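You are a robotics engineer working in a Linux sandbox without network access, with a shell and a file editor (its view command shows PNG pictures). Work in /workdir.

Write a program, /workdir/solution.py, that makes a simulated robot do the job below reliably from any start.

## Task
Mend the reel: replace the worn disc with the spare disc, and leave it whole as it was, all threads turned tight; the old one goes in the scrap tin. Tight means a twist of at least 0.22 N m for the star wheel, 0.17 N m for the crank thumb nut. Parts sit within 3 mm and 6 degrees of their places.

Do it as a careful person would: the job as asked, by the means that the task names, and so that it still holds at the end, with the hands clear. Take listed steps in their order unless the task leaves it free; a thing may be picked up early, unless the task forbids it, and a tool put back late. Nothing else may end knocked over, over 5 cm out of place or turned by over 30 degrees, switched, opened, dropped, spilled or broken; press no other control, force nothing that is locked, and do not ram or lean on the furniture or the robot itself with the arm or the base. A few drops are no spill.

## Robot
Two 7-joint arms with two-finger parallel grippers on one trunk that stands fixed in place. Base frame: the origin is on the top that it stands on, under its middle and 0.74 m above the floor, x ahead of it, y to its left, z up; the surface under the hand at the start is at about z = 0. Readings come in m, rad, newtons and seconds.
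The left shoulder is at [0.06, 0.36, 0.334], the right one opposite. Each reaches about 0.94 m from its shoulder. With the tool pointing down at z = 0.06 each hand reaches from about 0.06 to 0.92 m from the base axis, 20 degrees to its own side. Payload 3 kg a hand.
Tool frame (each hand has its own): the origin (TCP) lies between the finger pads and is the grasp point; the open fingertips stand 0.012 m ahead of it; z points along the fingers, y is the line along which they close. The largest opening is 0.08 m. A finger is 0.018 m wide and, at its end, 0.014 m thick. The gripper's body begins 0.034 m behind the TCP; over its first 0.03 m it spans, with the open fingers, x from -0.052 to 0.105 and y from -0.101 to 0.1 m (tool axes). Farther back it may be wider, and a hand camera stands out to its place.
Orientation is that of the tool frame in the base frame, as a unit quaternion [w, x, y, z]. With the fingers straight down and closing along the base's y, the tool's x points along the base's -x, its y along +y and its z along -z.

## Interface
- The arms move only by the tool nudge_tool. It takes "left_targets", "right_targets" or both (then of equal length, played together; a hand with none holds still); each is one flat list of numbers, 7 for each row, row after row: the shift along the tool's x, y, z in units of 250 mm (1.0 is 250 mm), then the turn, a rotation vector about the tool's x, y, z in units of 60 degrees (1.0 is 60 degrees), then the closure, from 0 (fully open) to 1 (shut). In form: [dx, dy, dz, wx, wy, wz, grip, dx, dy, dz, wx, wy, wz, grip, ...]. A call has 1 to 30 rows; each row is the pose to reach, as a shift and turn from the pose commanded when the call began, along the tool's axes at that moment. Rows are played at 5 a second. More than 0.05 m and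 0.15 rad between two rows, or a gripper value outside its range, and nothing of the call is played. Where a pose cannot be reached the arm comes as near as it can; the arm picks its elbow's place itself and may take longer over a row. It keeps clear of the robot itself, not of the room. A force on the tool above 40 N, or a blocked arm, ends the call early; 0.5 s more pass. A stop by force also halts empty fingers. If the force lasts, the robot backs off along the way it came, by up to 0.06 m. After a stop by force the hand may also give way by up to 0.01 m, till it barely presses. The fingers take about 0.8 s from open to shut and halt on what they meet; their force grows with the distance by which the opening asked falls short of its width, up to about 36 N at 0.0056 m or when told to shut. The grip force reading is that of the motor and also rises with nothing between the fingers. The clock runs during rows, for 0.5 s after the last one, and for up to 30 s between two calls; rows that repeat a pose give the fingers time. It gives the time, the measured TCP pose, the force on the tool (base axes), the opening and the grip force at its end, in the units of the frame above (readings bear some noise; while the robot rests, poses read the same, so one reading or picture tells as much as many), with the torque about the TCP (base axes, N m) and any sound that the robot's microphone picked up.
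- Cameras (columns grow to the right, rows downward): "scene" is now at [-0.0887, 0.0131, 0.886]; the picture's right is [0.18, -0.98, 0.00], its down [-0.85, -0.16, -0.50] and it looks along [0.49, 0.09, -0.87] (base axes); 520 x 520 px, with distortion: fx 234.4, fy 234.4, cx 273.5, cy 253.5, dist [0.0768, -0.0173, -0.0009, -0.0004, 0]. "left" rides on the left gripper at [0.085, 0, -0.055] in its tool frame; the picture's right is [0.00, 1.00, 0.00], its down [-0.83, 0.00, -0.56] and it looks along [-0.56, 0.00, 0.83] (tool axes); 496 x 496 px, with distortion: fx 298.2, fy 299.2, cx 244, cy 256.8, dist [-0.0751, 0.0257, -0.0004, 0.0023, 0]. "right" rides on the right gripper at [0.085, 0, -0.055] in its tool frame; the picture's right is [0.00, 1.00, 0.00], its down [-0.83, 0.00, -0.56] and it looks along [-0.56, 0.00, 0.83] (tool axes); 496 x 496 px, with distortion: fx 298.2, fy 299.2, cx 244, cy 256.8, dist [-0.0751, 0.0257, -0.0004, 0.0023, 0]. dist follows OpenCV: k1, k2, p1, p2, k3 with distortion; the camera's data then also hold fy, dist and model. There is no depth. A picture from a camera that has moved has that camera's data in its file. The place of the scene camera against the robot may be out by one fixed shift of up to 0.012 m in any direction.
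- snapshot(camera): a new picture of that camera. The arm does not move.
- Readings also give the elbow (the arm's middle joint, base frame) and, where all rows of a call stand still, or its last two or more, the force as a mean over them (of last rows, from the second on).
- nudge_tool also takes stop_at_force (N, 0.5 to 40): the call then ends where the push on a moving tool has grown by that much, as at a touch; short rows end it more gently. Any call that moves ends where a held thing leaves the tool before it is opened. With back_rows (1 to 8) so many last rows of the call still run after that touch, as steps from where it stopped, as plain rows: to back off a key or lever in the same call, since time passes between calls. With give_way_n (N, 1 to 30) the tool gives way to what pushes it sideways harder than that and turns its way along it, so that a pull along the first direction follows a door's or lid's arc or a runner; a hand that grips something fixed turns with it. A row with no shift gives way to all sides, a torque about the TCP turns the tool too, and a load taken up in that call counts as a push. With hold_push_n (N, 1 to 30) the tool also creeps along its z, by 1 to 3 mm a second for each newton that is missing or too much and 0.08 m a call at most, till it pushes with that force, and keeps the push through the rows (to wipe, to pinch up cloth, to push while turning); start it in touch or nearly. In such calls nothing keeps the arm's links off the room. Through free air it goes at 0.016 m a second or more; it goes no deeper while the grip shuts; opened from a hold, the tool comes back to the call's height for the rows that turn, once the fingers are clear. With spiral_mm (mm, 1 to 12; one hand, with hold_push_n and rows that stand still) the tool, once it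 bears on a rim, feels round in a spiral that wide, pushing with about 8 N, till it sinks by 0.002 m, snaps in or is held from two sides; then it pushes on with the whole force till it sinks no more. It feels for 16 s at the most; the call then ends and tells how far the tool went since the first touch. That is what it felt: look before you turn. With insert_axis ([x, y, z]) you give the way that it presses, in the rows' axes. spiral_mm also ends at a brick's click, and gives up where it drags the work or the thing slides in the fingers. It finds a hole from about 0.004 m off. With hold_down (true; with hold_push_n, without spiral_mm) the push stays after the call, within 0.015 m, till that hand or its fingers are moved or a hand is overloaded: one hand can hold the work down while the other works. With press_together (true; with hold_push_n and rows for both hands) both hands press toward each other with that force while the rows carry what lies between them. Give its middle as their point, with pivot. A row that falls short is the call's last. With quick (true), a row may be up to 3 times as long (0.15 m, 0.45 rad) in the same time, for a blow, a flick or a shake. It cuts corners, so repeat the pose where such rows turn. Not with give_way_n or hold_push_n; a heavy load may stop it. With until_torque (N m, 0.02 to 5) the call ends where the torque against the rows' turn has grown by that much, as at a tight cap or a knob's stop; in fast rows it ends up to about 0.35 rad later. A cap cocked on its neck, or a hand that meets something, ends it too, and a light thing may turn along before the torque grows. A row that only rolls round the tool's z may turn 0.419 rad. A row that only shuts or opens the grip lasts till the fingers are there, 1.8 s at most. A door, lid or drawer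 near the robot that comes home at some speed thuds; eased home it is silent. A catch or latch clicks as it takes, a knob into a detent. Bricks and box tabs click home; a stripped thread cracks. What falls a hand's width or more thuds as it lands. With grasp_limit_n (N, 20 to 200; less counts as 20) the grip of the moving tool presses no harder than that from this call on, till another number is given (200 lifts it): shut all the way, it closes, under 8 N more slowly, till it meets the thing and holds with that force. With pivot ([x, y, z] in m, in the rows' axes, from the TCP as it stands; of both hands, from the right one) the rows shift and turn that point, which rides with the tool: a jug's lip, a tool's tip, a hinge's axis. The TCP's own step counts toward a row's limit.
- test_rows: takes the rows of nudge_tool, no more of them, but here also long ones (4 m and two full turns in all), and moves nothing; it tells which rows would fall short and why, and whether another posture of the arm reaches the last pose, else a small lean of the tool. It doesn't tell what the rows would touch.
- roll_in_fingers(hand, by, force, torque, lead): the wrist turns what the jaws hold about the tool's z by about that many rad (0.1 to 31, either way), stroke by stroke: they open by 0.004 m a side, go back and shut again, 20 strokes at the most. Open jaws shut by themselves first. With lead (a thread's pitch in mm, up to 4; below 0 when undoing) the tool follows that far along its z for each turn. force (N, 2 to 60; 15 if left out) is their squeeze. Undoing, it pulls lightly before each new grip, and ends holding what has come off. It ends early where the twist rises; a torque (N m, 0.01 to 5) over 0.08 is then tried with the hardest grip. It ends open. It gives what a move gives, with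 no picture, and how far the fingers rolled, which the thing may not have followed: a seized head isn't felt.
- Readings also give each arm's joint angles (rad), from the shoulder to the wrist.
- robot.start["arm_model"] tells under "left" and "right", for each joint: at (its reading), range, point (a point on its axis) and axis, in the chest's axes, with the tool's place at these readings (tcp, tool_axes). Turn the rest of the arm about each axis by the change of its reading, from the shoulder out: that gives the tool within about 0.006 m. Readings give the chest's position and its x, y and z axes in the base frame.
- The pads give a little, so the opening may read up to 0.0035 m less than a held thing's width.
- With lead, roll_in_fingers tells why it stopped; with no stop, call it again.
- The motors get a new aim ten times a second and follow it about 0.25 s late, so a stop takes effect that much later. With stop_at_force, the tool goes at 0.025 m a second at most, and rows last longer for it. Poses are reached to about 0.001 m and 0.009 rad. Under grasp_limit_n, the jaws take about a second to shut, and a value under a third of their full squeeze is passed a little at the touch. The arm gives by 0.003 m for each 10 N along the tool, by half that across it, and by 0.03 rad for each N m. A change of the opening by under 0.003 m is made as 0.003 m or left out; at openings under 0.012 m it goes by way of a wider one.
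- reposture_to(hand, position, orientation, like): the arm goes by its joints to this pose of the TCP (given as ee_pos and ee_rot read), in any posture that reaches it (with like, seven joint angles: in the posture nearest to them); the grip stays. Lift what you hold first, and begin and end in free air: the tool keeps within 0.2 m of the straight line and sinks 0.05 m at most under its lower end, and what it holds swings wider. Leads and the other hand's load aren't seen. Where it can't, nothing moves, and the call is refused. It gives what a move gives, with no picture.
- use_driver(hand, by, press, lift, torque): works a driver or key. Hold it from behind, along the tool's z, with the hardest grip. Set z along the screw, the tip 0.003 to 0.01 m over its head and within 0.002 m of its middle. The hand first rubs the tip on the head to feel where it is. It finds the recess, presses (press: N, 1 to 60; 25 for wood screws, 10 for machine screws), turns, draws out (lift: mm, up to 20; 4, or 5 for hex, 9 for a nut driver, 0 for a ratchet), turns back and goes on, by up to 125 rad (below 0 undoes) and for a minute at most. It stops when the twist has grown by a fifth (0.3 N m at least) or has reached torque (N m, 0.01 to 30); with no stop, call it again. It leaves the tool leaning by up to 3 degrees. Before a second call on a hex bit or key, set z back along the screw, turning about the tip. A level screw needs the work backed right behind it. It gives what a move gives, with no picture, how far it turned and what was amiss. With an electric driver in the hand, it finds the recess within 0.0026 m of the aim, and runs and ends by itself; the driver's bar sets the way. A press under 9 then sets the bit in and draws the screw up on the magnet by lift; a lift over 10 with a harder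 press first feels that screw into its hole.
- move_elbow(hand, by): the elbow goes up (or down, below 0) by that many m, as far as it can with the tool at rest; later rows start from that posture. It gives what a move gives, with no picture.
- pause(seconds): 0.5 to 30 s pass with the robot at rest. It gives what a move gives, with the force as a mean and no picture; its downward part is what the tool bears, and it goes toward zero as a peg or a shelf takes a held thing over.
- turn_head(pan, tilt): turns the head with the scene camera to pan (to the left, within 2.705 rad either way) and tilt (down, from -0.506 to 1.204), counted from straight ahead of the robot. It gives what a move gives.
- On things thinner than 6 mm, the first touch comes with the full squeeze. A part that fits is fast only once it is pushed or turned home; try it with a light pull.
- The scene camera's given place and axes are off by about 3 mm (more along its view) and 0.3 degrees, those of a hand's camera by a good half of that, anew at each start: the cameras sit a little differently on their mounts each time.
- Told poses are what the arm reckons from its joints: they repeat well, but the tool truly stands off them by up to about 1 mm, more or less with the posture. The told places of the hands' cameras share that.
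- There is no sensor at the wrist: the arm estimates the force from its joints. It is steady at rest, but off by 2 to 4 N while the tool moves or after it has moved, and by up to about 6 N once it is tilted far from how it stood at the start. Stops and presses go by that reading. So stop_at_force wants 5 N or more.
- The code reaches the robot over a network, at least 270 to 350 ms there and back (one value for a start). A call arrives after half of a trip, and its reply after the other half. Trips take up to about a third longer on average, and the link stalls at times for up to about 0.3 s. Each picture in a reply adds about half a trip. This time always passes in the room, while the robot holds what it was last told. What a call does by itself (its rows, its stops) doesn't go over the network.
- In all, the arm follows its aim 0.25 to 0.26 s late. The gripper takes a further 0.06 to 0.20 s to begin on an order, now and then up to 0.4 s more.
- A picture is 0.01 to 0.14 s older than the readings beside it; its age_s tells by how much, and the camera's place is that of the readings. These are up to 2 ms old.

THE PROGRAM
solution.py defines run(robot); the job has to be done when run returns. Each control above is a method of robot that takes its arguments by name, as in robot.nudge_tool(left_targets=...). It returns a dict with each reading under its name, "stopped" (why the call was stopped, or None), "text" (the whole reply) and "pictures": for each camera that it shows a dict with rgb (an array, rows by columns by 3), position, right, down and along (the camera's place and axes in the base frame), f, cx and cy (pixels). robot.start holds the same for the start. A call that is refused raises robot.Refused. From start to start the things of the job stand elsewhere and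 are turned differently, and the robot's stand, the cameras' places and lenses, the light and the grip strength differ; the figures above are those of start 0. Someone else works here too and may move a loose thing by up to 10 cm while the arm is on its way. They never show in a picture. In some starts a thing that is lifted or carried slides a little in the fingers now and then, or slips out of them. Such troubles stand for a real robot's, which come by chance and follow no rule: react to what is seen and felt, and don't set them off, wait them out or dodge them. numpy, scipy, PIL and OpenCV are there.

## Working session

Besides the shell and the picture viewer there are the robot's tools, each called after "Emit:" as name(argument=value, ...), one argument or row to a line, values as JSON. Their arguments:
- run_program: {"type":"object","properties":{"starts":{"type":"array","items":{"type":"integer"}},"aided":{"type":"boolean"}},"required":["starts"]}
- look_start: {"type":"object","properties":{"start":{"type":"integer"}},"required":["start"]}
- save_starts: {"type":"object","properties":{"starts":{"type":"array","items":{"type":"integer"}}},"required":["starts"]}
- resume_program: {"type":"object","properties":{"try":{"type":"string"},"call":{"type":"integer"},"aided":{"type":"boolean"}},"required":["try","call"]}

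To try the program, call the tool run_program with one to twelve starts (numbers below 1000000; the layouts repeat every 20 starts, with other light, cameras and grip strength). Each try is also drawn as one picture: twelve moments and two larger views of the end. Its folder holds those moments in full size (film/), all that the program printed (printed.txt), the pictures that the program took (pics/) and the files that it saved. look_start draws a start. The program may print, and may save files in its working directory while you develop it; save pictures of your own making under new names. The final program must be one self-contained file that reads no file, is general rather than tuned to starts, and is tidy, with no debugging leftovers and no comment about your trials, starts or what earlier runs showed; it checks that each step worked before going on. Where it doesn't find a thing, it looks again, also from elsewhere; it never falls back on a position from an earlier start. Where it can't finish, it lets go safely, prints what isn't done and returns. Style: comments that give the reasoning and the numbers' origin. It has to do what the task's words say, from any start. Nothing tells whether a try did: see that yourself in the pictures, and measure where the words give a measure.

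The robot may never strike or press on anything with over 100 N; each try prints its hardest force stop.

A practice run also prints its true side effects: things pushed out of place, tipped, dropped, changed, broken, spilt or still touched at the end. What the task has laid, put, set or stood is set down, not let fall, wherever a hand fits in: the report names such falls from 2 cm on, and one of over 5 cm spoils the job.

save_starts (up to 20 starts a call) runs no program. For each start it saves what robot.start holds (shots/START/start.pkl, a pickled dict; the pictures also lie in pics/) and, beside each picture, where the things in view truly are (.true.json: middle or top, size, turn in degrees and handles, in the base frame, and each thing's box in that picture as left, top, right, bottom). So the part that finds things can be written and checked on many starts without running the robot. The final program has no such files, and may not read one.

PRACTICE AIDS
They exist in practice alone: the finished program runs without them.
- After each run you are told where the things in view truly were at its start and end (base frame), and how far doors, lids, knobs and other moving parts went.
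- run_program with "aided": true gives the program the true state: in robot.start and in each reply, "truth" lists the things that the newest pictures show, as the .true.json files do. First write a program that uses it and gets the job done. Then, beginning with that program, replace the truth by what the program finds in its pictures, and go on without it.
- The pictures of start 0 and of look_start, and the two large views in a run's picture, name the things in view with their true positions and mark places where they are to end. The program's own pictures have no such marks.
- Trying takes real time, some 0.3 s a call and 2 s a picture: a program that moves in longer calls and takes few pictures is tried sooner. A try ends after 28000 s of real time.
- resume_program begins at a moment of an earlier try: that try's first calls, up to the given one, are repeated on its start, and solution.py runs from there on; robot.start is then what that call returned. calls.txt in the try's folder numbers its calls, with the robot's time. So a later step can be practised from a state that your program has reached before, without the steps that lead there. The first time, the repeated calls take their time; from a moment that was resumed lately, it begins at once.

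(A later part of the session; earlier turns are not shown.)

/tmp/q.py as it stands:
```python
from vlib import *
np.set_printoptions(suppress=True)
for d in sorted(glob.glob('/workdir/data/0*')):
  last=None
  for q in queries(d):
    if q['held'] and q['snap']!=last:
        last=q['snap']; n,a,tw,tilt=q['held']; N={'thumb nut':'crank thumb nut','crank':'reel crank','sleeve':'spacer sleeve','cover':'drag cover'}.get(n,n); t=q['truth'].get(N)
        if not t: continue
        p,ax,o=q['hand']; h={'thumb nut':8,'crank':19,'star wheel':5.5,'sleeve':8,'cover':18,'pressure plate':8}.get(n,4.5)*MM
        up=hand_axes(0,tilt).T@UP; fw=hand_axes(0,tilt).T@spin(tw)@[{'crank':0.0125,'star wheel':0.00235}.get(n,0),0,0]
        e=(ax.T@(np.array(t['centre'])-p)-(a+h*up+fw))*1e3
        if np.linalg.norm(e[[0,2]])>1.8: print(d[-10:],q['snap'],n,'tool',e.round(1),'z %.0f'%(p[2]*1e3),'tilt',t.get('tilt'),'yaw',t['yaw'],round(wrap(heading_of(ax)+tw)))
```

```bash
cd /workdir && sed -n 1,330p src/e_job.py
```

```text
# ---------------------------------------------------------------------------------------------
# The job

def lookouts(near):
    """Spots from over which the camera sees all that the arm can reach, the nearest first."""
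    return sorted(grid((0.28, 0.8), (-0.24, 0.3), 0.24), key=lambda spot: np.linalg.norm(spot - near))


class Job:
    def __init__(self, robot):
        self.robot = robot
        self.arm = Arm(robot, 'right')
        self.bench = Bench(self.arm)
        self.places = self.bench.places
        self.missing = {}                   # things to search for, each with where to begin
        self.settled = []                   # parts that are where they are to end
        self.held = None
        self.tin_leans = [*OTHER_LEANS, LEAN]
        self.way, self.troubled = None, []  # the latest approach, and those that came to nothing
        self.ceiling = HOVER                # where the hand came down from, and goes back up to
        self.camera_shifts = []

    @property
    def shaft(self):
        return self.places[REEL].at

    def load(self):
        """Where the held part is."""
        p, axes = self.arm.measured()
        return Place(p + axes @ self.held.anchor, heading_of(axes) + self.held.twist)

    # Getting about

    def swing(self, way):
        now = np.array(self.arm.read('joint angles'))
        if not self.bench.clear_swing(now, way.angles):
            detours = (via for via in self.bench.overlooks(way.above, 0.5)
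                       if self.bench.clear_swing(now, via.angles) and self.bench.clear_swing(via.angles, way.angles))
            via = next(detours, None)
            if via is None or not self.arm.swing(via.above, via.axes, via.angles):
                return False
            self.ceiling = via.above[2]
        return self.arm.swing(way.above, way.axes, way.angles)

    def untroubled_first(self, ways):
        troubled = []
        for way in ways:
            if any(np.linalg.norm(way.p - bad.p) < 0.02 and way.axes[:, 1] @ bad.axes[:, 1] > 0.8
                   for bad in self.troubled):
                troubled.append(way)
            else:
                yield way
        yield from troubled

    def go_over(self, ways):
        """Swing to above the first of these poses that the robot can come down to; None if none."""
        self.arm.rise(self.ceiling)
        for way in islice(self.untroubled_first(ways), 10):
            if self.swing(way):
                self.way, self.ceiling = way, way.above[2]
                if self.arm.can_reach(way.p):
                    return way
        return None

    def go_to_reel(self, part, anchor, headings):
        way = self.go_over(self.bench.at_reel(part, anchor, headings))
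        if way is None:
            raise Trouble(f'the hand cannot get to the seat of the {part.name}')
        return way

    # Looking

    def look(self):
        """A picture from the hand. While the jaws are wide open it also tells how the camera sits."""
        picture = self.robot.snapshot(camera='right')['pictures']['right']
        hand = (*self.arm.measured(), self.arm.read('opening'))
        if hand[2] > 0.078:
            shift = camera_shift(View(picture), *hand)
            if shift is not None:
                self.camera_shifts.append(shift)
        view = View(picture, hand[1] @ np.median(self.camera_shifts or [np.zeros(3)], axis=0))
        return view.without(body for piece in FINGER for body in on_both_fingers(piece, *hand))

    def look_from(self, ways):
        way = self.go_over(ways)
        if way is None:
            raise Trouble('the hand cannot get over the bench')
        if way.p[2] < self.arm.p[2] - MM:
            self.arm.move(way.p)
        return self.look()

    def look_down(self, at, height=0.48):
        """From 0.48 m the picture takes in 0.4 m all round; from 0.44 a load is at travel height."""
        return self.look_from(self.bench.overlooks(at, max(height, 0.44) if self.held else height))

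    def look_at_shaft(self, headings):
        """With upright fingers over the shaft, the camera sees the stack at a slant."""
        way = self.go_to_reel(NUT, NUT.anchor(0), headings)
        self.arm.move(np.r_[way.p[:2], 0.23])
        return self.look()

    def all_but(self, thing, view):
        """Blank out whatever may hide a thing that is on the bench, or be taken for it. The tin
        stays, as the thing may lie in it."""
        others = {**self.places, self.held.part: self.load()} if self.held else self.places
        return view.without(body for other, place in others.items() if other not in (thing, TIN)
                            for body in bodies_of(other, place))

    def sight(self, thing, reach=0.012):
        """Check that a thing on the bench is about where it was, and note just where."""
        place = find(self.all_but(thing, self.look()), thing, self.places[thing], reach, 15)
        if place is None:
            raise Trouble(f'the {thing.name} is not where it was')
        self.places[thing] = place
        return place

    def sight_on_shaft(self, part, turn=15):
        """Check that a part is on the shaft, from another side too if need be; its direction."""
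        guess, aside = self.places[part], heading_of(self.arm.axes) + np.array([60, -60])
        place = (find(self.look(), part, guess, 2 * MM, turn)
                 or find(self.look_at_shaft(aside), part, guess, 2 * MM, turn))
        if place is None:
            raise Trouble(f'the {part.name} is not to be seen on the shaft')
        return place.yaw

    def search(self, thing, spots):
        """Look for a loose thing from over each spot in turn; a closer look has to bear it out."""
        for spot in spots:
            place = find_anywhere(self.all_but(thing, self.look_down(spot)), thing)
            place = place and find(self.all_but(thing, self.look_down(place.at, 0.3)), thing, place, 8 * MM, 10)
            if place:
                self.places[thing] = place
                if thing is not TIN and self.bench.in_tin(thing):
                    place.at[2] = TIN_FLOOR
                return True
        return False

    def search_shaft(self, part):
        """A part that slips over the shaft slides down to its seat, its thread or a ledge."""
        view = self.look_at_shaft(ANY_HEADING)
        heights = [THREADS[part].start] if part in THREADS else np.arange(part.seat, STUD_TOP, 2 * MM)
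        score, place = max((match(view, part, Place(self.shaft + z * UP), MM, 180) for z in heights),
                           key=itemgetter(0))
        if score > FOUND:
            z = place.at[2] if place.at[2] > heights[0] + 5 * MM else heights[0]
            self.places[part] = Place(self.shaft + z * UP, place.yaw)
        return score > FOUND

    def take_stock(self):
        """Look over the loose things, and go after any that has slipped or that someone has moved."""
        loose = [thing for thing in self.places if thing not in (REEL, LEAFLET) and not self.bench.on_reel(thing)]
        while loose:
            first, middle = loose[0], self.places[loose[0]].at
            view = self.look_down(middle, 0.44)
            for thing in [other for other in loose if np.linalg.norm(self.places[other].at - middle) < 0.25]:
                place = find(self.all_but(thing, view), thing, self.places[thing], 0.012, 15, 0.3)
                if place:
                    self.places[thing] = place
                    loose.remove(thing)
            if first in loose:
                self.missing[first] = self.places.pop(first).at
                loose.remove(first)
        for thing, near in list(self.missing.items()):
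            over_shaft = np.linalg.norm((near - self.shaft)[:2]) < 0.03
            if not (self.search(thing, [near]) or over_shaft and self.search_shaft(thing)
                    or self.search(thing, lookouts(near))):
                raise Trouble(f'the {thing.name} is nowhere to be seen')
            del self.missing[thing]

    def scenes(self):
        """Pictures of the scene camera; the arm may hide things in one, so it moves between them."""
        yield View(self.robot.start['pictures']['scene'])
        for spot in ((0.3, -0.35), (0.7, -0.35)):
            self.look_down(np.array(spot))
            yield View(self.robot.snapshot(camera='scene')['pictures']['scene'])

    def find_leaflet(self):
        """It is the one tall thing that the arm must keep off. The scene camera places it to 20 mm,
        and from 0.62 m up all of it is in the hand's picture."""
        rough = next(filter(None, (find_anywhere(scene, LEAFLET) for scene in self.scenes())), None)
        if rough:
            self.places[LEAFLET] = find(self.look_down(rough.at, 0.62), LEAFLET, rough, 0.03, 5, 0.38) or rough

    def find_reel(self):
        spots = list(blue_spots(next(self.scenes())))
        views = (self.look_down(spot) for spot in spots + lookouts(spots[0]))
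        reel = next(filter(None, (find_anywhere(view, REEL) for view in views)), None)
        if reel is None:
            raise Trouble('the reel is nowhere to be seen')
        self.places[REEL] = reel
        self.places.update({part: Place(reel.at + part.seat * UP, reel.yaw) for part in STACK})

    def find_shaft(self):
        """Two close looks at the nut and the crank, with opposite headings: what is left of the
        camera's error then cancels."""
        seen, ways = [], self.bench.overlooks(self.shaft, 0.33)
        for heading in self.arm.easy_heading(self.shaft) + np.array([90, -90, 60, -120, 120, -60]):
            view = self.look_from(sorted(ways, key=lambda way: abs(wrap(heading_of(way.axes) - heading))))
            nut = find(view, NUT, self.places[NUT], 8 * MM, 0)
            crank = nut and find(view, CRANK, Place(nut.at + (CRANK.seat - NUT.seat) * UP), MM, 180)
            if crank:
                seen.append((nut.at * [1, 1, 0], spin(crank.yaw)[:, 0]))
            if len(seen) == 2:
                break
        else:
            raise Trouble('the nut and the crank are not to be seen on the reel')
        self.places[REEL].at, direction = np.mean(seen, axis=0)
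        self.bench.crank_yaw = bearing(direction)
        self.places.update({part: Place(self.shaft + part.seat * UP, self.bench.crank_yaw) for part in STACK})

    def survey(self):
        Arm(self.robot, 'left').move(np.array([0.30, 0.50, 0.45]))  # before its shoulder, over everything
        self.look()
        self.find_leaflet()
        self.find_reel()
        self.find_shaft()
        self.missing = dict.fromkeys((TIN, SPARE), self.shaft - [0, 0.1, 0])
        self.take_stock()

    # Holding and letting go

    def close_on(self, part, tilt, z):
        """Shut the jaws on a part whose underside is at height z."""
        # The pads have a recess, so they may read up to 5 mm less on the same part.
        if not -5 * MM < self.arm.jaws(0) - part.width < 2.5 * MM:
            self.arm.jaws(part.opening)
            raise Trouble(f'the jaws did not close on the {part.name}')
        p, axes = self.arm.measured()
        anchor = part.anchor(tilt)
        anchor += axes.T @ UP * (z - (p + axes @ anchor)[2])
        self.held = Held(part, anchor, self.bench.twist(part), tilt)

    def off_in_grip(self):
        """How far the camera sees the held part from where it is taken to be, in tool axes."""
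        held, expected = self.held, self.load()
        seen = find(self.look(), held.part, expected, 6 * MM, 10, 0.2)    # the pads hide some of it
        if seen is None or abs(wrap(seen.yaw - expected.yaw, held.part.period or 1)) > 5:
            raise Trouble(f'the {held.part.name} sits awry in the fingers')
        return self.arm.axes.T @ (seen.at - expected.at)

    def let_go(self, opening, place=None):
        part = self.held.part
        self.places[part] = place or self.load()
        self.arm.jaws(opening)
        self.held = None

    def lower(self, z):
        """Down until the load bears, which should be with its underside at z. Gives the rest of
        the way that was not made. A stop high up is tried twice, since noise can cause one."""
        for _ in range(2):
            self.arm.feel(self.arm.p[2] + z - self.load().at[2] - 4 * MM)
            short = self.load().at[2] - z
            if short < 3 * MM:
                break
        return short

    def set_down(self, retake):
        """Stand the held part on the bench, where a hand leaning `retake` can get it again."""
        part = self.held.part
        way = self.go_over(self.bench.parkings(self.held, retake))
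        if way is None:
            raise Trouble(f'there is no room for the {part.name}')
        self.arm.move(way.p + 0.045 * UP)
        if abs(self.lower(0.0)) > 8 * MM:
            raise Trouble(f'something is in the way of the {part.name}')
        place = self.load()
        self.let_go(part.opening, Place(place.at * [1, 1, 0], place.yaw))
        self.arm.move(self.arm.p + 0.05 * UP)
        self.sight(part)

    def pick_up(self, part, tilts):
        """Take a part from the bench, with the first of these leans that has room."""
        for tilt in tilts:
            way = self.go_over(self.bench.grips(part, tilt))
            if way:
                break
        else:
            raise Trouble(f'the hand cannot get at the {part.name}')
        arm, heading = self.arm, heading_of(way.axes)
        arm.jaws(part.opening)
        arm.move(way.p + 0.05 * UP)     # still over any loose thing, wherever it may have been moved
        place = self.sight(part)
        turn = wrap(place.yaw - self.bench.twist(part) - heading, part.period) if part.period else 0
        axes = hand_axes(heading + turn, tilt)
        p = place.at - axes @ part.anchor(tilt)
        arm.steer(p + 0.035 * UP, axes)
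        if not arm.feel(p[2]):
            if arm.p[2] > p[2] + 3 * MM:
                raise Trouble(f'the fingers met something over the {part.name}')
            arm.move(arm.p + MM * UP)
        self.sight(part, 4 * MM)
        self.close_on(part, tilt, place.at[2])
        # The jaws have centred it along their line; across that the camera tells where it is. The
        # aim and this look each err by 0.5 mm, so up to there their mean is best.
        off = self.off_in_grip() * [1, 0, 1]
        self.held.anchor += off - np.clip(off / 2, -0.5 * MM, 0.5 * MM)
        del self.places[part]
        arm.move(arm.p + 0.04 * UP)

    def get(self, part):
        """Have a part in the hand as it must be held on the reel. Where the leaning hand has no
        room, another one first moves it into the open."""
        self.pick_up(part, (part.tilt, *OTHER_LEANS) if part.tilt else (0,))
        if self.held.tilt != part.tilt:
            self.set_down(part.tilt)
            self.pick_up(part, (part.tilt,))

    # On the shaft

    def grip_on_reel(self, part, headings):
        way = self.go_to_reel(part, part.anchor(part.tilt), headings)
        self.arm.jaws(part.opening)
        self.arm.move(np.r_[way.p[:2], 0.22])
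        z = self.places[part].at[2]
        if not any(self.arm.feel(way.p[2] + z - part.seat, force) for force in (8, 6)):
            raise Trouble(f'the fingers met something over the {part.name}')
        self.close_on(part, part.tilt, z)

    def lift_off(self):
        """Draw the held part up the shaft, feeling round wherever its bore catches on a ledge."""
        arm = self.arm
        top = arm.p[2] + STUD_TOP + 0.014 - self.load().at[2]
        self.places.pop(self.held.part, None)
        for _ in range(5):
            if arm.p[2] > top or arm.feel(top, 6):
                return
            arm.spiral(UP)
        raise Lost(f'the {self.held.part.name} sticks on the shaft')
```

```bash
cd /workdir && sed -n 330,620p src/e_job.py; ls dev; cat dev/build.py
```

```text
        raise Lost(f'the {self.held.part.name} sticks on the shaft')

    def slide_on(self, z, slack):
        """Bring the held part down the shaft till its underside is at z, feeling round on each ledge."""
        for _ in range(5):
            if self.lower(z) < slack:
                return
            self.arm.spiral(-UP)
        raise Trouble(f'the {self.held.part.name} does not go down the shaft')

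    def offer(self, headings):
        """Hold the part just over the shaft, and check that it has not slid in the fingers."""
        arm, held = self.arm, self.held
        way = self.go_to_reel(held.part, held.anchor, headings)
        arm.move(way.p + (STUD_TOP + 0.014 - held.part.seat) * UP)
        if np.linalg.norm(self.off_in_grip()[[0, 2]]) > 2.5 * MM:
            raise Trouble(f'the {held.part.name} slid in the fingers')

    # Threads

    def stroke_middle(self, part):
        if part is NUT:
            return self.bench.crank_yaw - self.bench.twist(CRANK)
        return self.arm.easy_heading(self.shaft)

    def feel_axis(self, part):
        """Shut jaws centre on a threaded part, which tells where the shaft is along their line."""
        p, axes = self.arm.measured()
        line = axes[:, 1] * [1, 1, 0]
        off = line @ (p - self.shaft) + part.aside
        self.places[REEL].at = self.shaft + 0.2 * np.clip(off, -1.5 * MM, 1.5 * MM) * line

    def regrip(self, part, back):
        """Open, roll back and shut again, on a part that the thread holds."""
        arm, z = self.arm, self.places[part].at[2]
        axes = hand_axes(heading_of(arm.axes) + back)
        p = self.shaft + z * UP - axes @ part.anchor(0)
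        loose = 1 - part.opening / 0.08
        self.held = None
        arm.play([(arm.p, arm.axes, loose)] + [(q, turned, loose) for q, turned, _ in arm.roll(back)]
                 + [(p, axes, loose)] * 2)
        self.close_on(part, 0, z)
        self.feel_axis(part)

    def turn(self, part, angle, **options):
        """Turn the held part on its thread (above 0 undoes it), following its climb."""
        thread, z = THREADS[part], self.places[part].at[2]
        goal = np.clip(z + angle * (thread.start - part.seat) / thread.length, part.seat, thread.start)
        whole = self.arm.play(self.arm.orbit(self.shaft, angle, goal - z), **options)
        self.places[part] = Place(self.shaft + goal * UP, self.load().yaw)
        return whole

    def turn_to_seat(self, part):
        thread = THREADS[part]
        return thread.length * (self.places[part].at[2] - part.seat) / (thread.start - part.seat)

    def comes_away(self):
        """A pull of 3 mm is 10 N on a thread that still holds, and the hand then hardly rises."""
        arm = self.arm
        low = np.r_[arm.p[:2], arm.measured()[0][2]]
        arm.play([(low + 3 * MM * UP, arm.axes, arm.grip)] * 2)
        free = arm.measured()[0][2] - low[2] > 1.6 * MM and arm.feel(low[2] + 7 * MM, 6)
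        if not free:
            arm.play([(low, arm.axes, arm.grip)] * 2)
        return free

    def take_hold(self, part, heading):
        """Grip a part that is on its thread, about this heading."""
        if part is STAR:
            self.go_to_reel(part, part.anchor(0), [heading])
            self.arm.move(np.r_[self.arm.p[:2], 0.22])
            heading += wrap(self.sight_on_shaft(part, 36) - part.twist - heading, part.period)
        self.grip_on_reel(part, [heading])

    def unscrew(self, part):
        thread = THREADS[part]
        self.take_hold(part, self.stroke_middle(part) - thread.sweep / 2)
        for _ in range(int(1.6 * thread.length / thread.sweep)):
            self.turn(part, thread.sweep)
            self.feel_axis(part)
            if self.turn_to_seat(part) > 0.7 * thread.length and self.comes_away():
                return
            self.regrip(part, -thread.sweep)
        raise Trouble(f'the {part.name} does not come off')

    def start_thread(self, part):
        """Lay the held part on its thread and give it a first stroke, till a pull finds it fast."""
        thread = THREADS[part]
        for _ in range(4):
            self.offer([self.stroke_middle(part) + thread.sweep / 2])
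            self.slide_on(thread.start, 1.5 * MM)
            self.arm.move(self.arm.p - MM * UP)     # about 3 N, to let the thread bite
            self.places[part] = Place(self.shaft + thread.start * UP)
            self.turn(part, -thread.sweep)
            if not self.comes_away():
                return
            self.lift_off()
        raise Trouble(f'the thread does not take the {part.name}')

    def tighten(self, part):
        """Whole strokes till most of a turn before the seat; what they read is the reading's zero.
        Then small steps, with the twist read at rest: at the seat it grows by 0.025 N m a degree."""
        arm, thread = self.arm, THREADS[part]
        first = self.stroke_middle(part) + thread.sweep / 2
        running, twists = [], [0.0] * 12

        def roll_back():
            back = wrap(first - heading_of(arm.axes) - 120) + 120
            self.regrip(part, back - wrap(back, part.period) if part.period else back)

        while self.turn_to_seat(part) > 250 + thread.sweep:
            roll_back()
            if not self.turn(part, -thread.sweep, until_torque=0.4):
                break
            running.append(arm.read('torque')[2])
        zero = np.median(running) if running else 0.0
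        for _ in range(int(900 / thread.sweep)):
            roll_back()
            turned = 0
            while turned < thread.sweep:
                step = 2 if max(twists[-2:]) > 0.14 else 6
                self.turn(part, -step)
                turned += step
                twists.append(arm.read('torque')[2] - zero)
                # Weak pads slip short of the aim; a long mean, with its smaller scatter, then decides.
                if np.mean(twists[-3:]) > thread.aim or np.mean(twists[-12:]) > thread.tight + 0.05:
                    print(f'{part.name} tight: {np.mean(twists[-3:]):.2f} N m')
                    return
        raise Trouble(f'the {part.name} does not get tight')

    # The steps

    def headings(self, part):
        return [self.bench.crank_yaw - self.bench.twist(part)] if part is CRANK else range(0, 360, 15)

    def remove(self, part):
        if part in THREADS:
            self.unscrew(part)
        else:
            self.grip_on_reel(part, self.headings(part))
        self.lift_off()
        self.off_in_grip()
        if part is not WORN:
            self.set_down(part.tilt)

    def scrap(self, part):
        """Lay the disc in the tin. If the hand has no room there, take the disc with another lean."""
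        if not self.bench.in_tin(part):
            if not self.held:
                self.pick_up(part, (tilt for tilt in self.tin_leans
                                    if any(self.bench.into_tin(Held(part, part.anchor(tilt), 0, tilt)))))
            way = self.go_over(self.bench.into_tin(self.held))
            if way is None:
                self.tin_leans.remove(self.held.tilt)
                self.set_down(0)
                return
            self.lay_in_tin(way)
        if self.bench.in_tin(part):
            del self.places[part]
            self.settled.append(part)

    def lay_in_tin(self, way):
        """The way leaves the rim only 4 mm, so it is planned anew if the tin is 3 mm off."""
        part, planned = self.held.part, self.places[TIN].at
        self.arm.move(way.p + 0.06 * UP)
        off = self.sight(TIN).at - planned
        if np.linalg.norm(off) > 3 * MM:
            return
        self.arm.move(way.p + off + 0.045 * UP)
        self.sight(TIN, 4 * MM)
        self.arm.feel(way.p[2] - MM)
        if self.load().at[2] > TIN_FLOOR + 0.016:
            raise Trouble('the hand met something over the tin')
        self.let_go(TIN_OPENING, Place(self.load().at * [1, 1, 0] + TIN_FLOOR * UP))
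        self.arm.feel(self.arm.p[2] + 0.05)
        self.sight(TIN)
        self.sight(part, 0.03)

    def fit(self, part):
        if not self.bench.on_reel(part):
            self.get(part)
            if part in THREADS:
                self.start_thread(part)
        elif part in THREADS:
            self.take_hold(part, self.stroke_middle(part) - THREADS[part].sweep / 2)
        else:
            self.grip_on_reel(part, self.headings(part))
            self.lift_off()
        if part in THREADS:
            self.tighten(part)
        else:
            self.offer(self.headings(part))
            self.slide_on(part.seat, 3 * MM)
        self.let_go(part.opening, Place(self.shaft + part.seat * UP, self.load().yaw))
        self.arm.feel(0.22, 8)
        self.sight_on_shaft(part)
        # The task allows the crank 6 degrees, and the camera errs by under 1. The nut can drag it.
        if part in (CRANK, NUT) and abs(wrap(self.sight_on_shaft(CRANK) - self.bench.crank_yaw)) > 5:
            self.settled = [other for other in self.settled if other is not CRANK]
            raise Trouble('the crank has turned out of its place')
        self.settled.append(part)

    def check_tin(self):
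        """Someone may have moved the tin since the disc went in."""
        self.take_stock()
        middle = self.places[TIN].at + TIN_FLOOR * UP
        if not find(self.look_down(middle, 0.3), WORN, Place(middle), 0.03, 0):
            self.settled.remove(WORN)
            self.missing[WORN] = middle
            raise Trouble('the worn disc is not in the tin')

    def next_step(self):
        """What is to do next follows from where the parts are; None when all of them are settled."""
        due = next((part for part in REBUILD if part not in self.settled), None)
        for part in STACK:
            if self.bench.on_reel(part) and part is not due and part not in self.settled:
                return self.remove, part
        if WORN not in self.settled:
            return self.scrap, WORN
        return due and (self.fit, due)

    # When a step has gone wrong

    def get_clear(self, trouble):
        """Back the hand off. A part stays where it stands by itself; any other comes along."""
        arm, held = self.arm, self.held
        if held and (isinstance(trouble, Lost) or arm.read('opening') < held.part.width / 2):
            self.let_go(held.part.opening)
            self.missing[held.part] = self.places.pop(held.part).at
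        elif held and held.part in self.places:
            self.let_go(held.part.opening, self.places[held.part])
        elif held and np.linalg.norm((self.load().at - self.shaft)[:2]) < 0.01:
            self.lift_off()
        arm.feel(max(arm.p[2], min(arm.p[2] + 0.06, self.ceiling)), 12)

    def recover(self, trouble):
        """Get back to an empty hand, with the place of every thing known. The next try comes from
        another side, unless a slip was all."""
        if not isinstance(trouble, Lost):
            self.troubled.append(self.way)
        self.get_clear(trouble)
        self.take_stock()
        if self.held:
            self.set_down(self.held.part.tilt)

    def mend(self):
        """The job has 15 to 17 steps; any one of them may go wrong six times."""
        trouble, todo, setbacks = None, None, Counter()
        for _ in range(80):
            try:
                if trouble:
                    self.recover(trouble)
                trouble, todo = None, self.next_step()
                if todo is None:
                    self.check_tin()
                    return
                step, part = todo
                step(part)
            except (Trouble, self.robot.Refused) as setback:
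                trouble = setback
                setbacks[todo] += 1
                if setbacks[todo] > 6:
                    raise
                print(f'Setback: {trouble}')
        raise Trouble('the steps lead nowhere')

    def give_up(self, trouble):
        """Set down what the hand holds, or failing that let go of it where it is."""
        try:
            self.get_clear(trouble)
            if self.held:
                self.set_down(0)
        except (Trouble, self.robot.Refused):
            if self.held:
                self.lower(0.0)
                self.let_go(self.held.part.opening)

    def carry_out(self):
        try:
            self.survey()
            self.mend()
            print('The reel is mended, and the worn disc is in the tin.')
        except (Trouble, self.robot.Refused) as trouble:
            left = [part.name for part in (WORN, *REBUILD) if part not in self.settled]
            print(f'Stopped, as {trouble}. Not in place: {", ".join(left) or "nothing"}.')
            self.give_up(trouble)
        self.arm.rise(self.ceiling)


def run(robot):
    Job(robot).carry_out()
build.py
cam.py
ds.py
e1.py
e10.py
e11.py
e12.py
e13.py
e14.py
e15.py
e16.py
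e17.py
e18.py
e19.py
e2.py
e3.py
e4.py
e5.py
e6.py
e7.py
e8.py
e9.py
harness.py
keep.sh
lib0.py
lib1.py
lint.py
mkexp.py
mont.py
plan_test.py
shifts.pkl
slides.py
stub.py
t18.py
t_arm.py
t_over.py
tq.py
v1.py
v10.py
v11.py
v12.py
v2.py
v3.py
v4.py
v5.py
v6.py
v7.py
v8.py
v9.py
vlib.py
"""build.py MODE [run step]: MODE dev | final"""
import sys,pickle,glob
S='/workdir/src/'; D='/workdir/dev/'; mode=sys.argv[1]; rd=lambda f: open(f).read()
out='\n\n\n'.join(rd(S+f).strip('\n') for f in ('a_head.py','b_arm.py','c_room.py','d_see.py','e_job.py'))+'\n'
res='None'
if len(sys.argv)>2:
    d=glob.glob(f'/workdir/data/{sys.argv[2]}')[0]; st=pickle.load(open(d+'/dev.pkl','rb'))['states'][int(sys.argv[3])]; res=repr(st); print(d,'call',st['call'])
if mode=='dev': out+=f'\nRESUME = {res}\n'+rd(D+'harness.py')
open('/workdir/solution.py','w').write(out)
```

```bash
cd /workdir && cat dev/harness.py dev/keep.sh dev/lint.py dev/tq.py; ls data; ls data/031*; ls /tmp/q.py; cat dev/slides.py | head -50
```

```text
# ---- dev harness
import pickle, traceback, time
NAMES = {NUT: 'crank thumb nut', CRANK: 'reel crank', STAR: 'star wheel', SLEEVE: 'spacer sleeve', COVER: 'drag cover', PLATE: 'pressure plate',
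         WORN: 'worn disc', SPARE: 'spare disc', TIN: 'troll scrap', LEAFLET: 'leaflet', REEL: 'drag cover'}
class Dev: truth = {}; known = {}; queries = []; snaps = 0; job = None; log = None; low = {}; hand = None
def true_place(thing, T):
    t = T.get(NAMES[thing]) or (T.get('scrap tin') if thing is TIN else None)
    if not t: return None
    c = np.array(t.get('centre', t.get('top')), float); yaw = t['yaw']
    c -= spin(yaw) @ [{CRANK: 0.0125, STAR: 0.00235}.get(thing, 0), 0, 0]
    c[2] = (t.get('foot_top_z') or [0])[0] if thing not in (REEL, TIN, LEAFLET) else 0
    return Place(c, yaw)
def err(thing, place):
    tp = true_place(thing, Dev.truth) or thing in (REEL, LEAFLET) and true_place(thing, Dev.known)
    if not tp or not place: return f'true {tp and tp.at}'
    return f'err {((place.at - tp.at) * 1e3).round(1)} {wrap(place.yaw - tp.yaw, thing.period or 1e-9):.1f} tilt {(Dev.truth.get(NAMES[thing]) or {}).get("tilt")}'
def note(view, thing, guess, reach, turn, kind, score, place):
    tp = true_place(thing, Dev.truth); j = Dev.job
    Dev.queries.append(dict(snap=Dev.snaps, kind=kind, thing=thing.name, guess=guess and (guess.at.copy(), guess.yaw), reach=reach, turn=turn, score=score, found=place and (place.at.copy(), place.yaw),
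        true=tp and (tp.at, tp.yaw), truth=Dev.truth, hand=(*j.arm.measured(), j.arm.read('opening')), held=j.held and (j.held.part.name, j.held.anchor.copy(), j.held.twist, j.held.tilt),
        shift=np.median(j.camera_shifts or [np.zeros(3)], axis=0), places={t.name: (p.at.copy(), p.yaw) for t, p in j.places.items() if p}))
def find(view, thing, guess, reach, turn, least=FOUND):
    score, place = match(view, thing, guess, reach, turn); note(view, thing, guess, reach, turn, 'near', score, place)
    line = f'    find {thing.name} snap {Dev.snaps} score {score:.2f} moved {((place.at - guess.at) * 1e3).round(1)[:2]} {wrap(place.yaw - guess.yaw):.1f} {err(thing, place)}'
    Dev.log.write(line + '\n')
    if score <= least or thing is LEAFLET: print(line)
    else: Dev.low[thing.name] = min(Dev.low.get(thing.name, 1), round(score, 2))
    return place if score > least else None
_anywhere, _candidates = find_anywhere, candidates
def candidates(view, thing, spots, reach):
    Dev.found = _candidates(view, thing, spots, reach); return Dev.found
def find_anywhere(view, thing):
    place = _anywhere(view, thing); note(view, thing, None, None, None, 'any', Dev.found[0][0] if Dev.found else 0, place)
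    line = f'    anywhere {thing.name} snap {Dev.snaps} {[round(s, 2) for s, _ in Dev.found[:3]]} {np.round(view.colour(bodies_of(thing, Dev.found[0][1])), 2) if Dev.found else ""} {err(thing, place)}'
    Dev.log.write(line + '\n'); print(line); return place
class Spy:
    def __init__(s, robot): s.r = robot; s.start = robot.start; s.Refused = robot.Refused; s.n = 0; s.log = Dev.log = open('trace.txt', 'w'); s.ymin = 0; s.t = 0; s.spirals = 0
    def __getattr__(s, name):
        f = getattr(s.r, name)
        def call(**kw):
            try: rep = f(**kw)
            except s.r.Refused as e:
                s.log.write(f'REFUSED {name} {e}\n'); print('  REFUSED', name, str(e)[:200]); raise
            s.n += 1; s.spirals += 'spiral_mm' in kw
            if name == 'snapshot':
                Dev.snaps += 1; Dev.truth = {t['name']: t for t in rep.get('truth', [])}; Dev.known.update(Dev.truth)
            who = '/'.join(fr.name for fr in traceback.extract_stack()[-6:-1] if fr.name not in ('play', 'call', 'run', 'mend', 'carry_out', '<genexpr>'))
            if 'right_ee_pos' in rep:
                g = lambda v, k=1, n=1: ' '.join('%.*f' % (n, x * k) for x in v)
                w, x, y, z = rep['right_ee_rot']; R = Rotation.from_quat([x, y, z, w]).as_matrix(); s.ymin = min(s.ymin, rep['right_elbow'][1])
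                s.log.write(f"{s.n} t{rep['t']:.0f} {who} p {g(rep['right_ee_pos'], 1000)} h {heading_of(R):.1f} F {g(rep['right_force'])} Tz {rep['right_torque'][2]} w {rep['right_opening'] * 1000:.1f} ff {rep['right_finger_force']}"
                            + (f" q {g(rep['right_joint angles'], 1, 2)}" if name == 'reposture_to' or 'rise' in who else '') + f" {(rep.get('stopped') or '')[-110:]} {rep.get('sound') or ''}\n")
                if rep.get('sound'): print('  SOUND', s.n, rep['sound'])
                s.t = rep['t']
            else: s.log.write(f"{s.n} {who} {name} {rep['text'][:160] if name == 'test_rows' else Dev.snaps}\n")
            s.log.flush()
            return rep
        return call
class DevJob(Job):
    states = {}; i = -1
    def survey(job):
        if not RESUME:
            super().survey(); print('shifts', (np.array(job.camera_shifts) * 1e3).round(1).tolist(), 'shaft', (job.shaft * 1e3).round(2), 'crank', round(job.bench.crank_yaw, 1), {t.name: err(t, job.places[t]) for t in (SPARE,)}); return
        things = {t.name: t for t in NAMES}; job.i = RESUME['step'] - 1
        job.places.update({things[n]: Place(np.array(a), y) for n, (a, y) in RESUME['places'].items()})
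        job.arm.p, job.arm.axes, job.arm.grip, job.ceiling, job.camera_shifts = np.array(RESUME['p']), np.array(RESUME['axes']), RESUME['grip'], RESUME['ceiling'], RESUME['shifts']
        job.settled = [things[n] for n in RESUME['settled']]; job.bench.crank_yaw = RESUME['crank']; job.way = Approach(np.zeros(3), np.eye(3), None, None, 0)
    def next_step(job):
        todo = super().next_step(); job.i += 1; r = job.robot
        if not job.held: job.states[job.i] = dict(places={t.name: (p.at.tolist(), float(p.yaw)) for t, p in job.places.items()}, p=job.arm.p.tolist(), axes=job.arm.axes.tolist(), grip=float(job.arm.grip), ceiling=float(job.ceiling),
            shifts=np.array(job.camera_shifts).tolist(), crank=job.bench.crank_yaw, settled=[p.name for p in job.settled], step=job.i, call=r.n + (RESUME['call'] if RESUME else 0), arm_model=r.start['arm_model'])
        line = f'{job.i} {todo and todo[0].__name__} {todo and todo[1].name} c{r.n} t{r.t:.0f} sp{r.spirals}'
        Dev.log.write(f'STEP {line} shaft {(job.shaft[:2] * 1000).round(2)}\n'); job.steps.append(line)
        return todo
    def recover(job, trouble):
        print('  at', job.steps[-1], 'call', job.robot.n); Dev.log.write(f'TROUBLE {trouble}\n')
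        super().recover(trouble)
        print('  recovered', job.robot.n, {n: (t.get('centre'), t.get('tilt')) for n, t in Dev.known.items() if t.get('tilt')})
def run(robot):
    np.set_printoptions(suppress=True); robot = Spy(robot); Dev.known.update({t['name']: t for t in robot.start.get('truth', [])}); Dev.truth = dict(Dev.known)
    if RESUME: robot.start = dict(robot.start, arm_model=RESUME['arm_model'])
    job = Dev.job = DevJob(robot); job.steps = []; t0 = time.process_time()
    try: job.carry_out()
    except Exception: print(traceback.format_exc()[-1200:])
    print('END', job.steps[-1:], 'calls', robot.n, 't', robot.t, 'cpu', round(time.process_time() - t0), 'elbow y', robot.ymin, 'shaft', REEL in job.places and (job.shaft[:2] * 1e3).round(2), 'low', Dev.low)
    pickle.dump(dict(queries=Dev.queries, states=job.states), open('dev.pkl', 'wb'))
#!/bin/bash
# copy the pictures of runs into data/
for d in /workdir/runs/$1_*; do n=$(basename $d); mkdir -p /workdir/data/$n; cp -r $d/pics $d/dev.pkl $d/trace.txt $d/printed.txt /workdir/data/$n/ 2>/dev/null; done; du -sh /workdir/data
import ast,sys,builtins,symtable,re
src=open('/workdir/solution.py').read(); top=symtable.symtable(src,'s','exec'); G={s.get_name() for s in top.get_symbols() if s.is_assigned() or s.is_imported() or s.is_namespace()}
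def walk(t):
    for s in t.get_symbols():
        if s.is_global() and s.is_referenced() and s.get_name() not in G and not hasattr(builtins,s.get_name()): print('undefined',s.get_name(),'in',t.get_name())
    for c in t.get_children(): walk(c)
walk(top)
tree=ast.parse(src); names=[n.name for n in ast.walk(tree) if isinstance(n,(ast.FunctionDef,ast.ClassDef))]+list(G)
for n in sorted(set(names)):
    if len(re.findall(r'\b'+n+r'\b',src))<2 and not n.startswith('__'): print('unused',n)
defs={n.name for n in ast.walk(tree) if isinstance(n,ast.FunctionDef)}|{n.attr for n in ast.walk(tree) if isinstance(n,ast.Attribute) and isinstance(n.ctx,ast.Store)}|{t.target.id for c in ast.walk(tree) if isinstance(c,ast.ClassDef) for t in c.body if isinstance(t,ast.AnnAssign)}|{'CELL','CORNER','SIZE','ROBOT'}
for n in ast.walk(tree):
    if isinstance(n,ast.Attribute) and (isinstance(n.value,ast.Name) and n.value.id in('self','arm','view','held') or isinstance(n.value,ast.Attribute) and n.value.attr in('arm','bench','held')) and n.attr not in defs: print('attr?',n.attr,n.lineno)
for i,l in enumerate(src.split('\n'),1):
    if len(l)>120 and 'Dev' not in src: print('long',i)
import re,glob,sys,numpy as np
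def rows(f):
    for l in open(f):
        m=re.match(r'(\d+) t(\d+) (\S+) p (\S+) (\S+) (\S+) h (\S+) F (\S+) (\S+) (\S+) Tz (\S+) w (\S+) ff (\S+)(.*)',l)
        if m: yield dict(n=int(m[1]),t=int(m[2]),who=m[3],p=np.array([float(m[i]) for i in(4,5,6)]),h=float(m[7]),F=np.array([float(m[i]) for i in(8,9,10)]),T=float(m[11]),w=float(m[12]),ff=float(m[13]),rest=m[14])
if __name__=='__main__':
  rest=[]
  for f in sorted(glob.glob('/workdir/data/*/trace.txt')+glob.glob('/workdir/runs/028*/trace.txt')+glob.glob('/workdir/runs/028*/*/trace.txt')):
    R=list(rows(f)); turn=0
    for i,r in enumerate(R[1:],1):
        a=R[i-1]
        if r['who'].endswith('/turn') and ('tighten' in r['who'] or 'start_thread' in r['who']): turn+=(a['h']-r['h']+5)%360-5
        if 'tighten' in a['who'] and 'let_go' in r['who']:
            print(f.split('/')[3],'nut ' if a['w']<30 else 'star','turn %.0f'%turn,'last',[x['T'] for x in R[i-9:i]],'open',r['T'],'drop %.2f'%(a['T']-r['T']),'dh %.1f'%(r['h']-a['h']),'z',a['p'][2]); turn=0
        if r['who'].endswith('jaws') and 'tighten' not in a['who'] and 'close_on' not in r['who']: rest.append(r['T']-a['T'])
  print(len(rest),np.std(rest),np.abs(rest).max())
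029_start18
029_start29
029_start34
029_start7
031_start40
031_start41
031_start45
031_start55
data/031_start40:
dev.pkl
pics
printed.txt
trace.txt

data/031_start41:
dev.pkl
pics
printed.txt
trace.txt

data/031_start45:
dev.pkl
pics
printed.txt
trace.txt

data/031_start55:
dev.pkl
pics
printed.txt
trace.txt
/tmp/q.py
import sys,pickle,glob,numpy as np
for d in sys.argv[1:]:
    Q=pickle.load(open(d+'/dev.pkl','rb'))['queries']; print(d)
    for q in Q:
        if q['held'] and q['held'][0]==q['thing'] and q['true'] and q['guess']:
            p,axes,o=q['hand']; e=(q['true'][0]-q['guess'][0])*1000
            t=[v for n,v in q['truth'].items() if q['thing'].split()[-1] in n and ('disc' not in n or n==q['thing']) and not (q['thing']=='crank' and 'nut' in n)][0]
            print('  snap',q['snap'],q['thing'].ljust(15),'z %.0f'%(p[2]*1000),'world',e.round(1),'tool',(axes.T@e).round(1),'tilt',t.get('tilt'),'w %.1f'%(o*1000))
```

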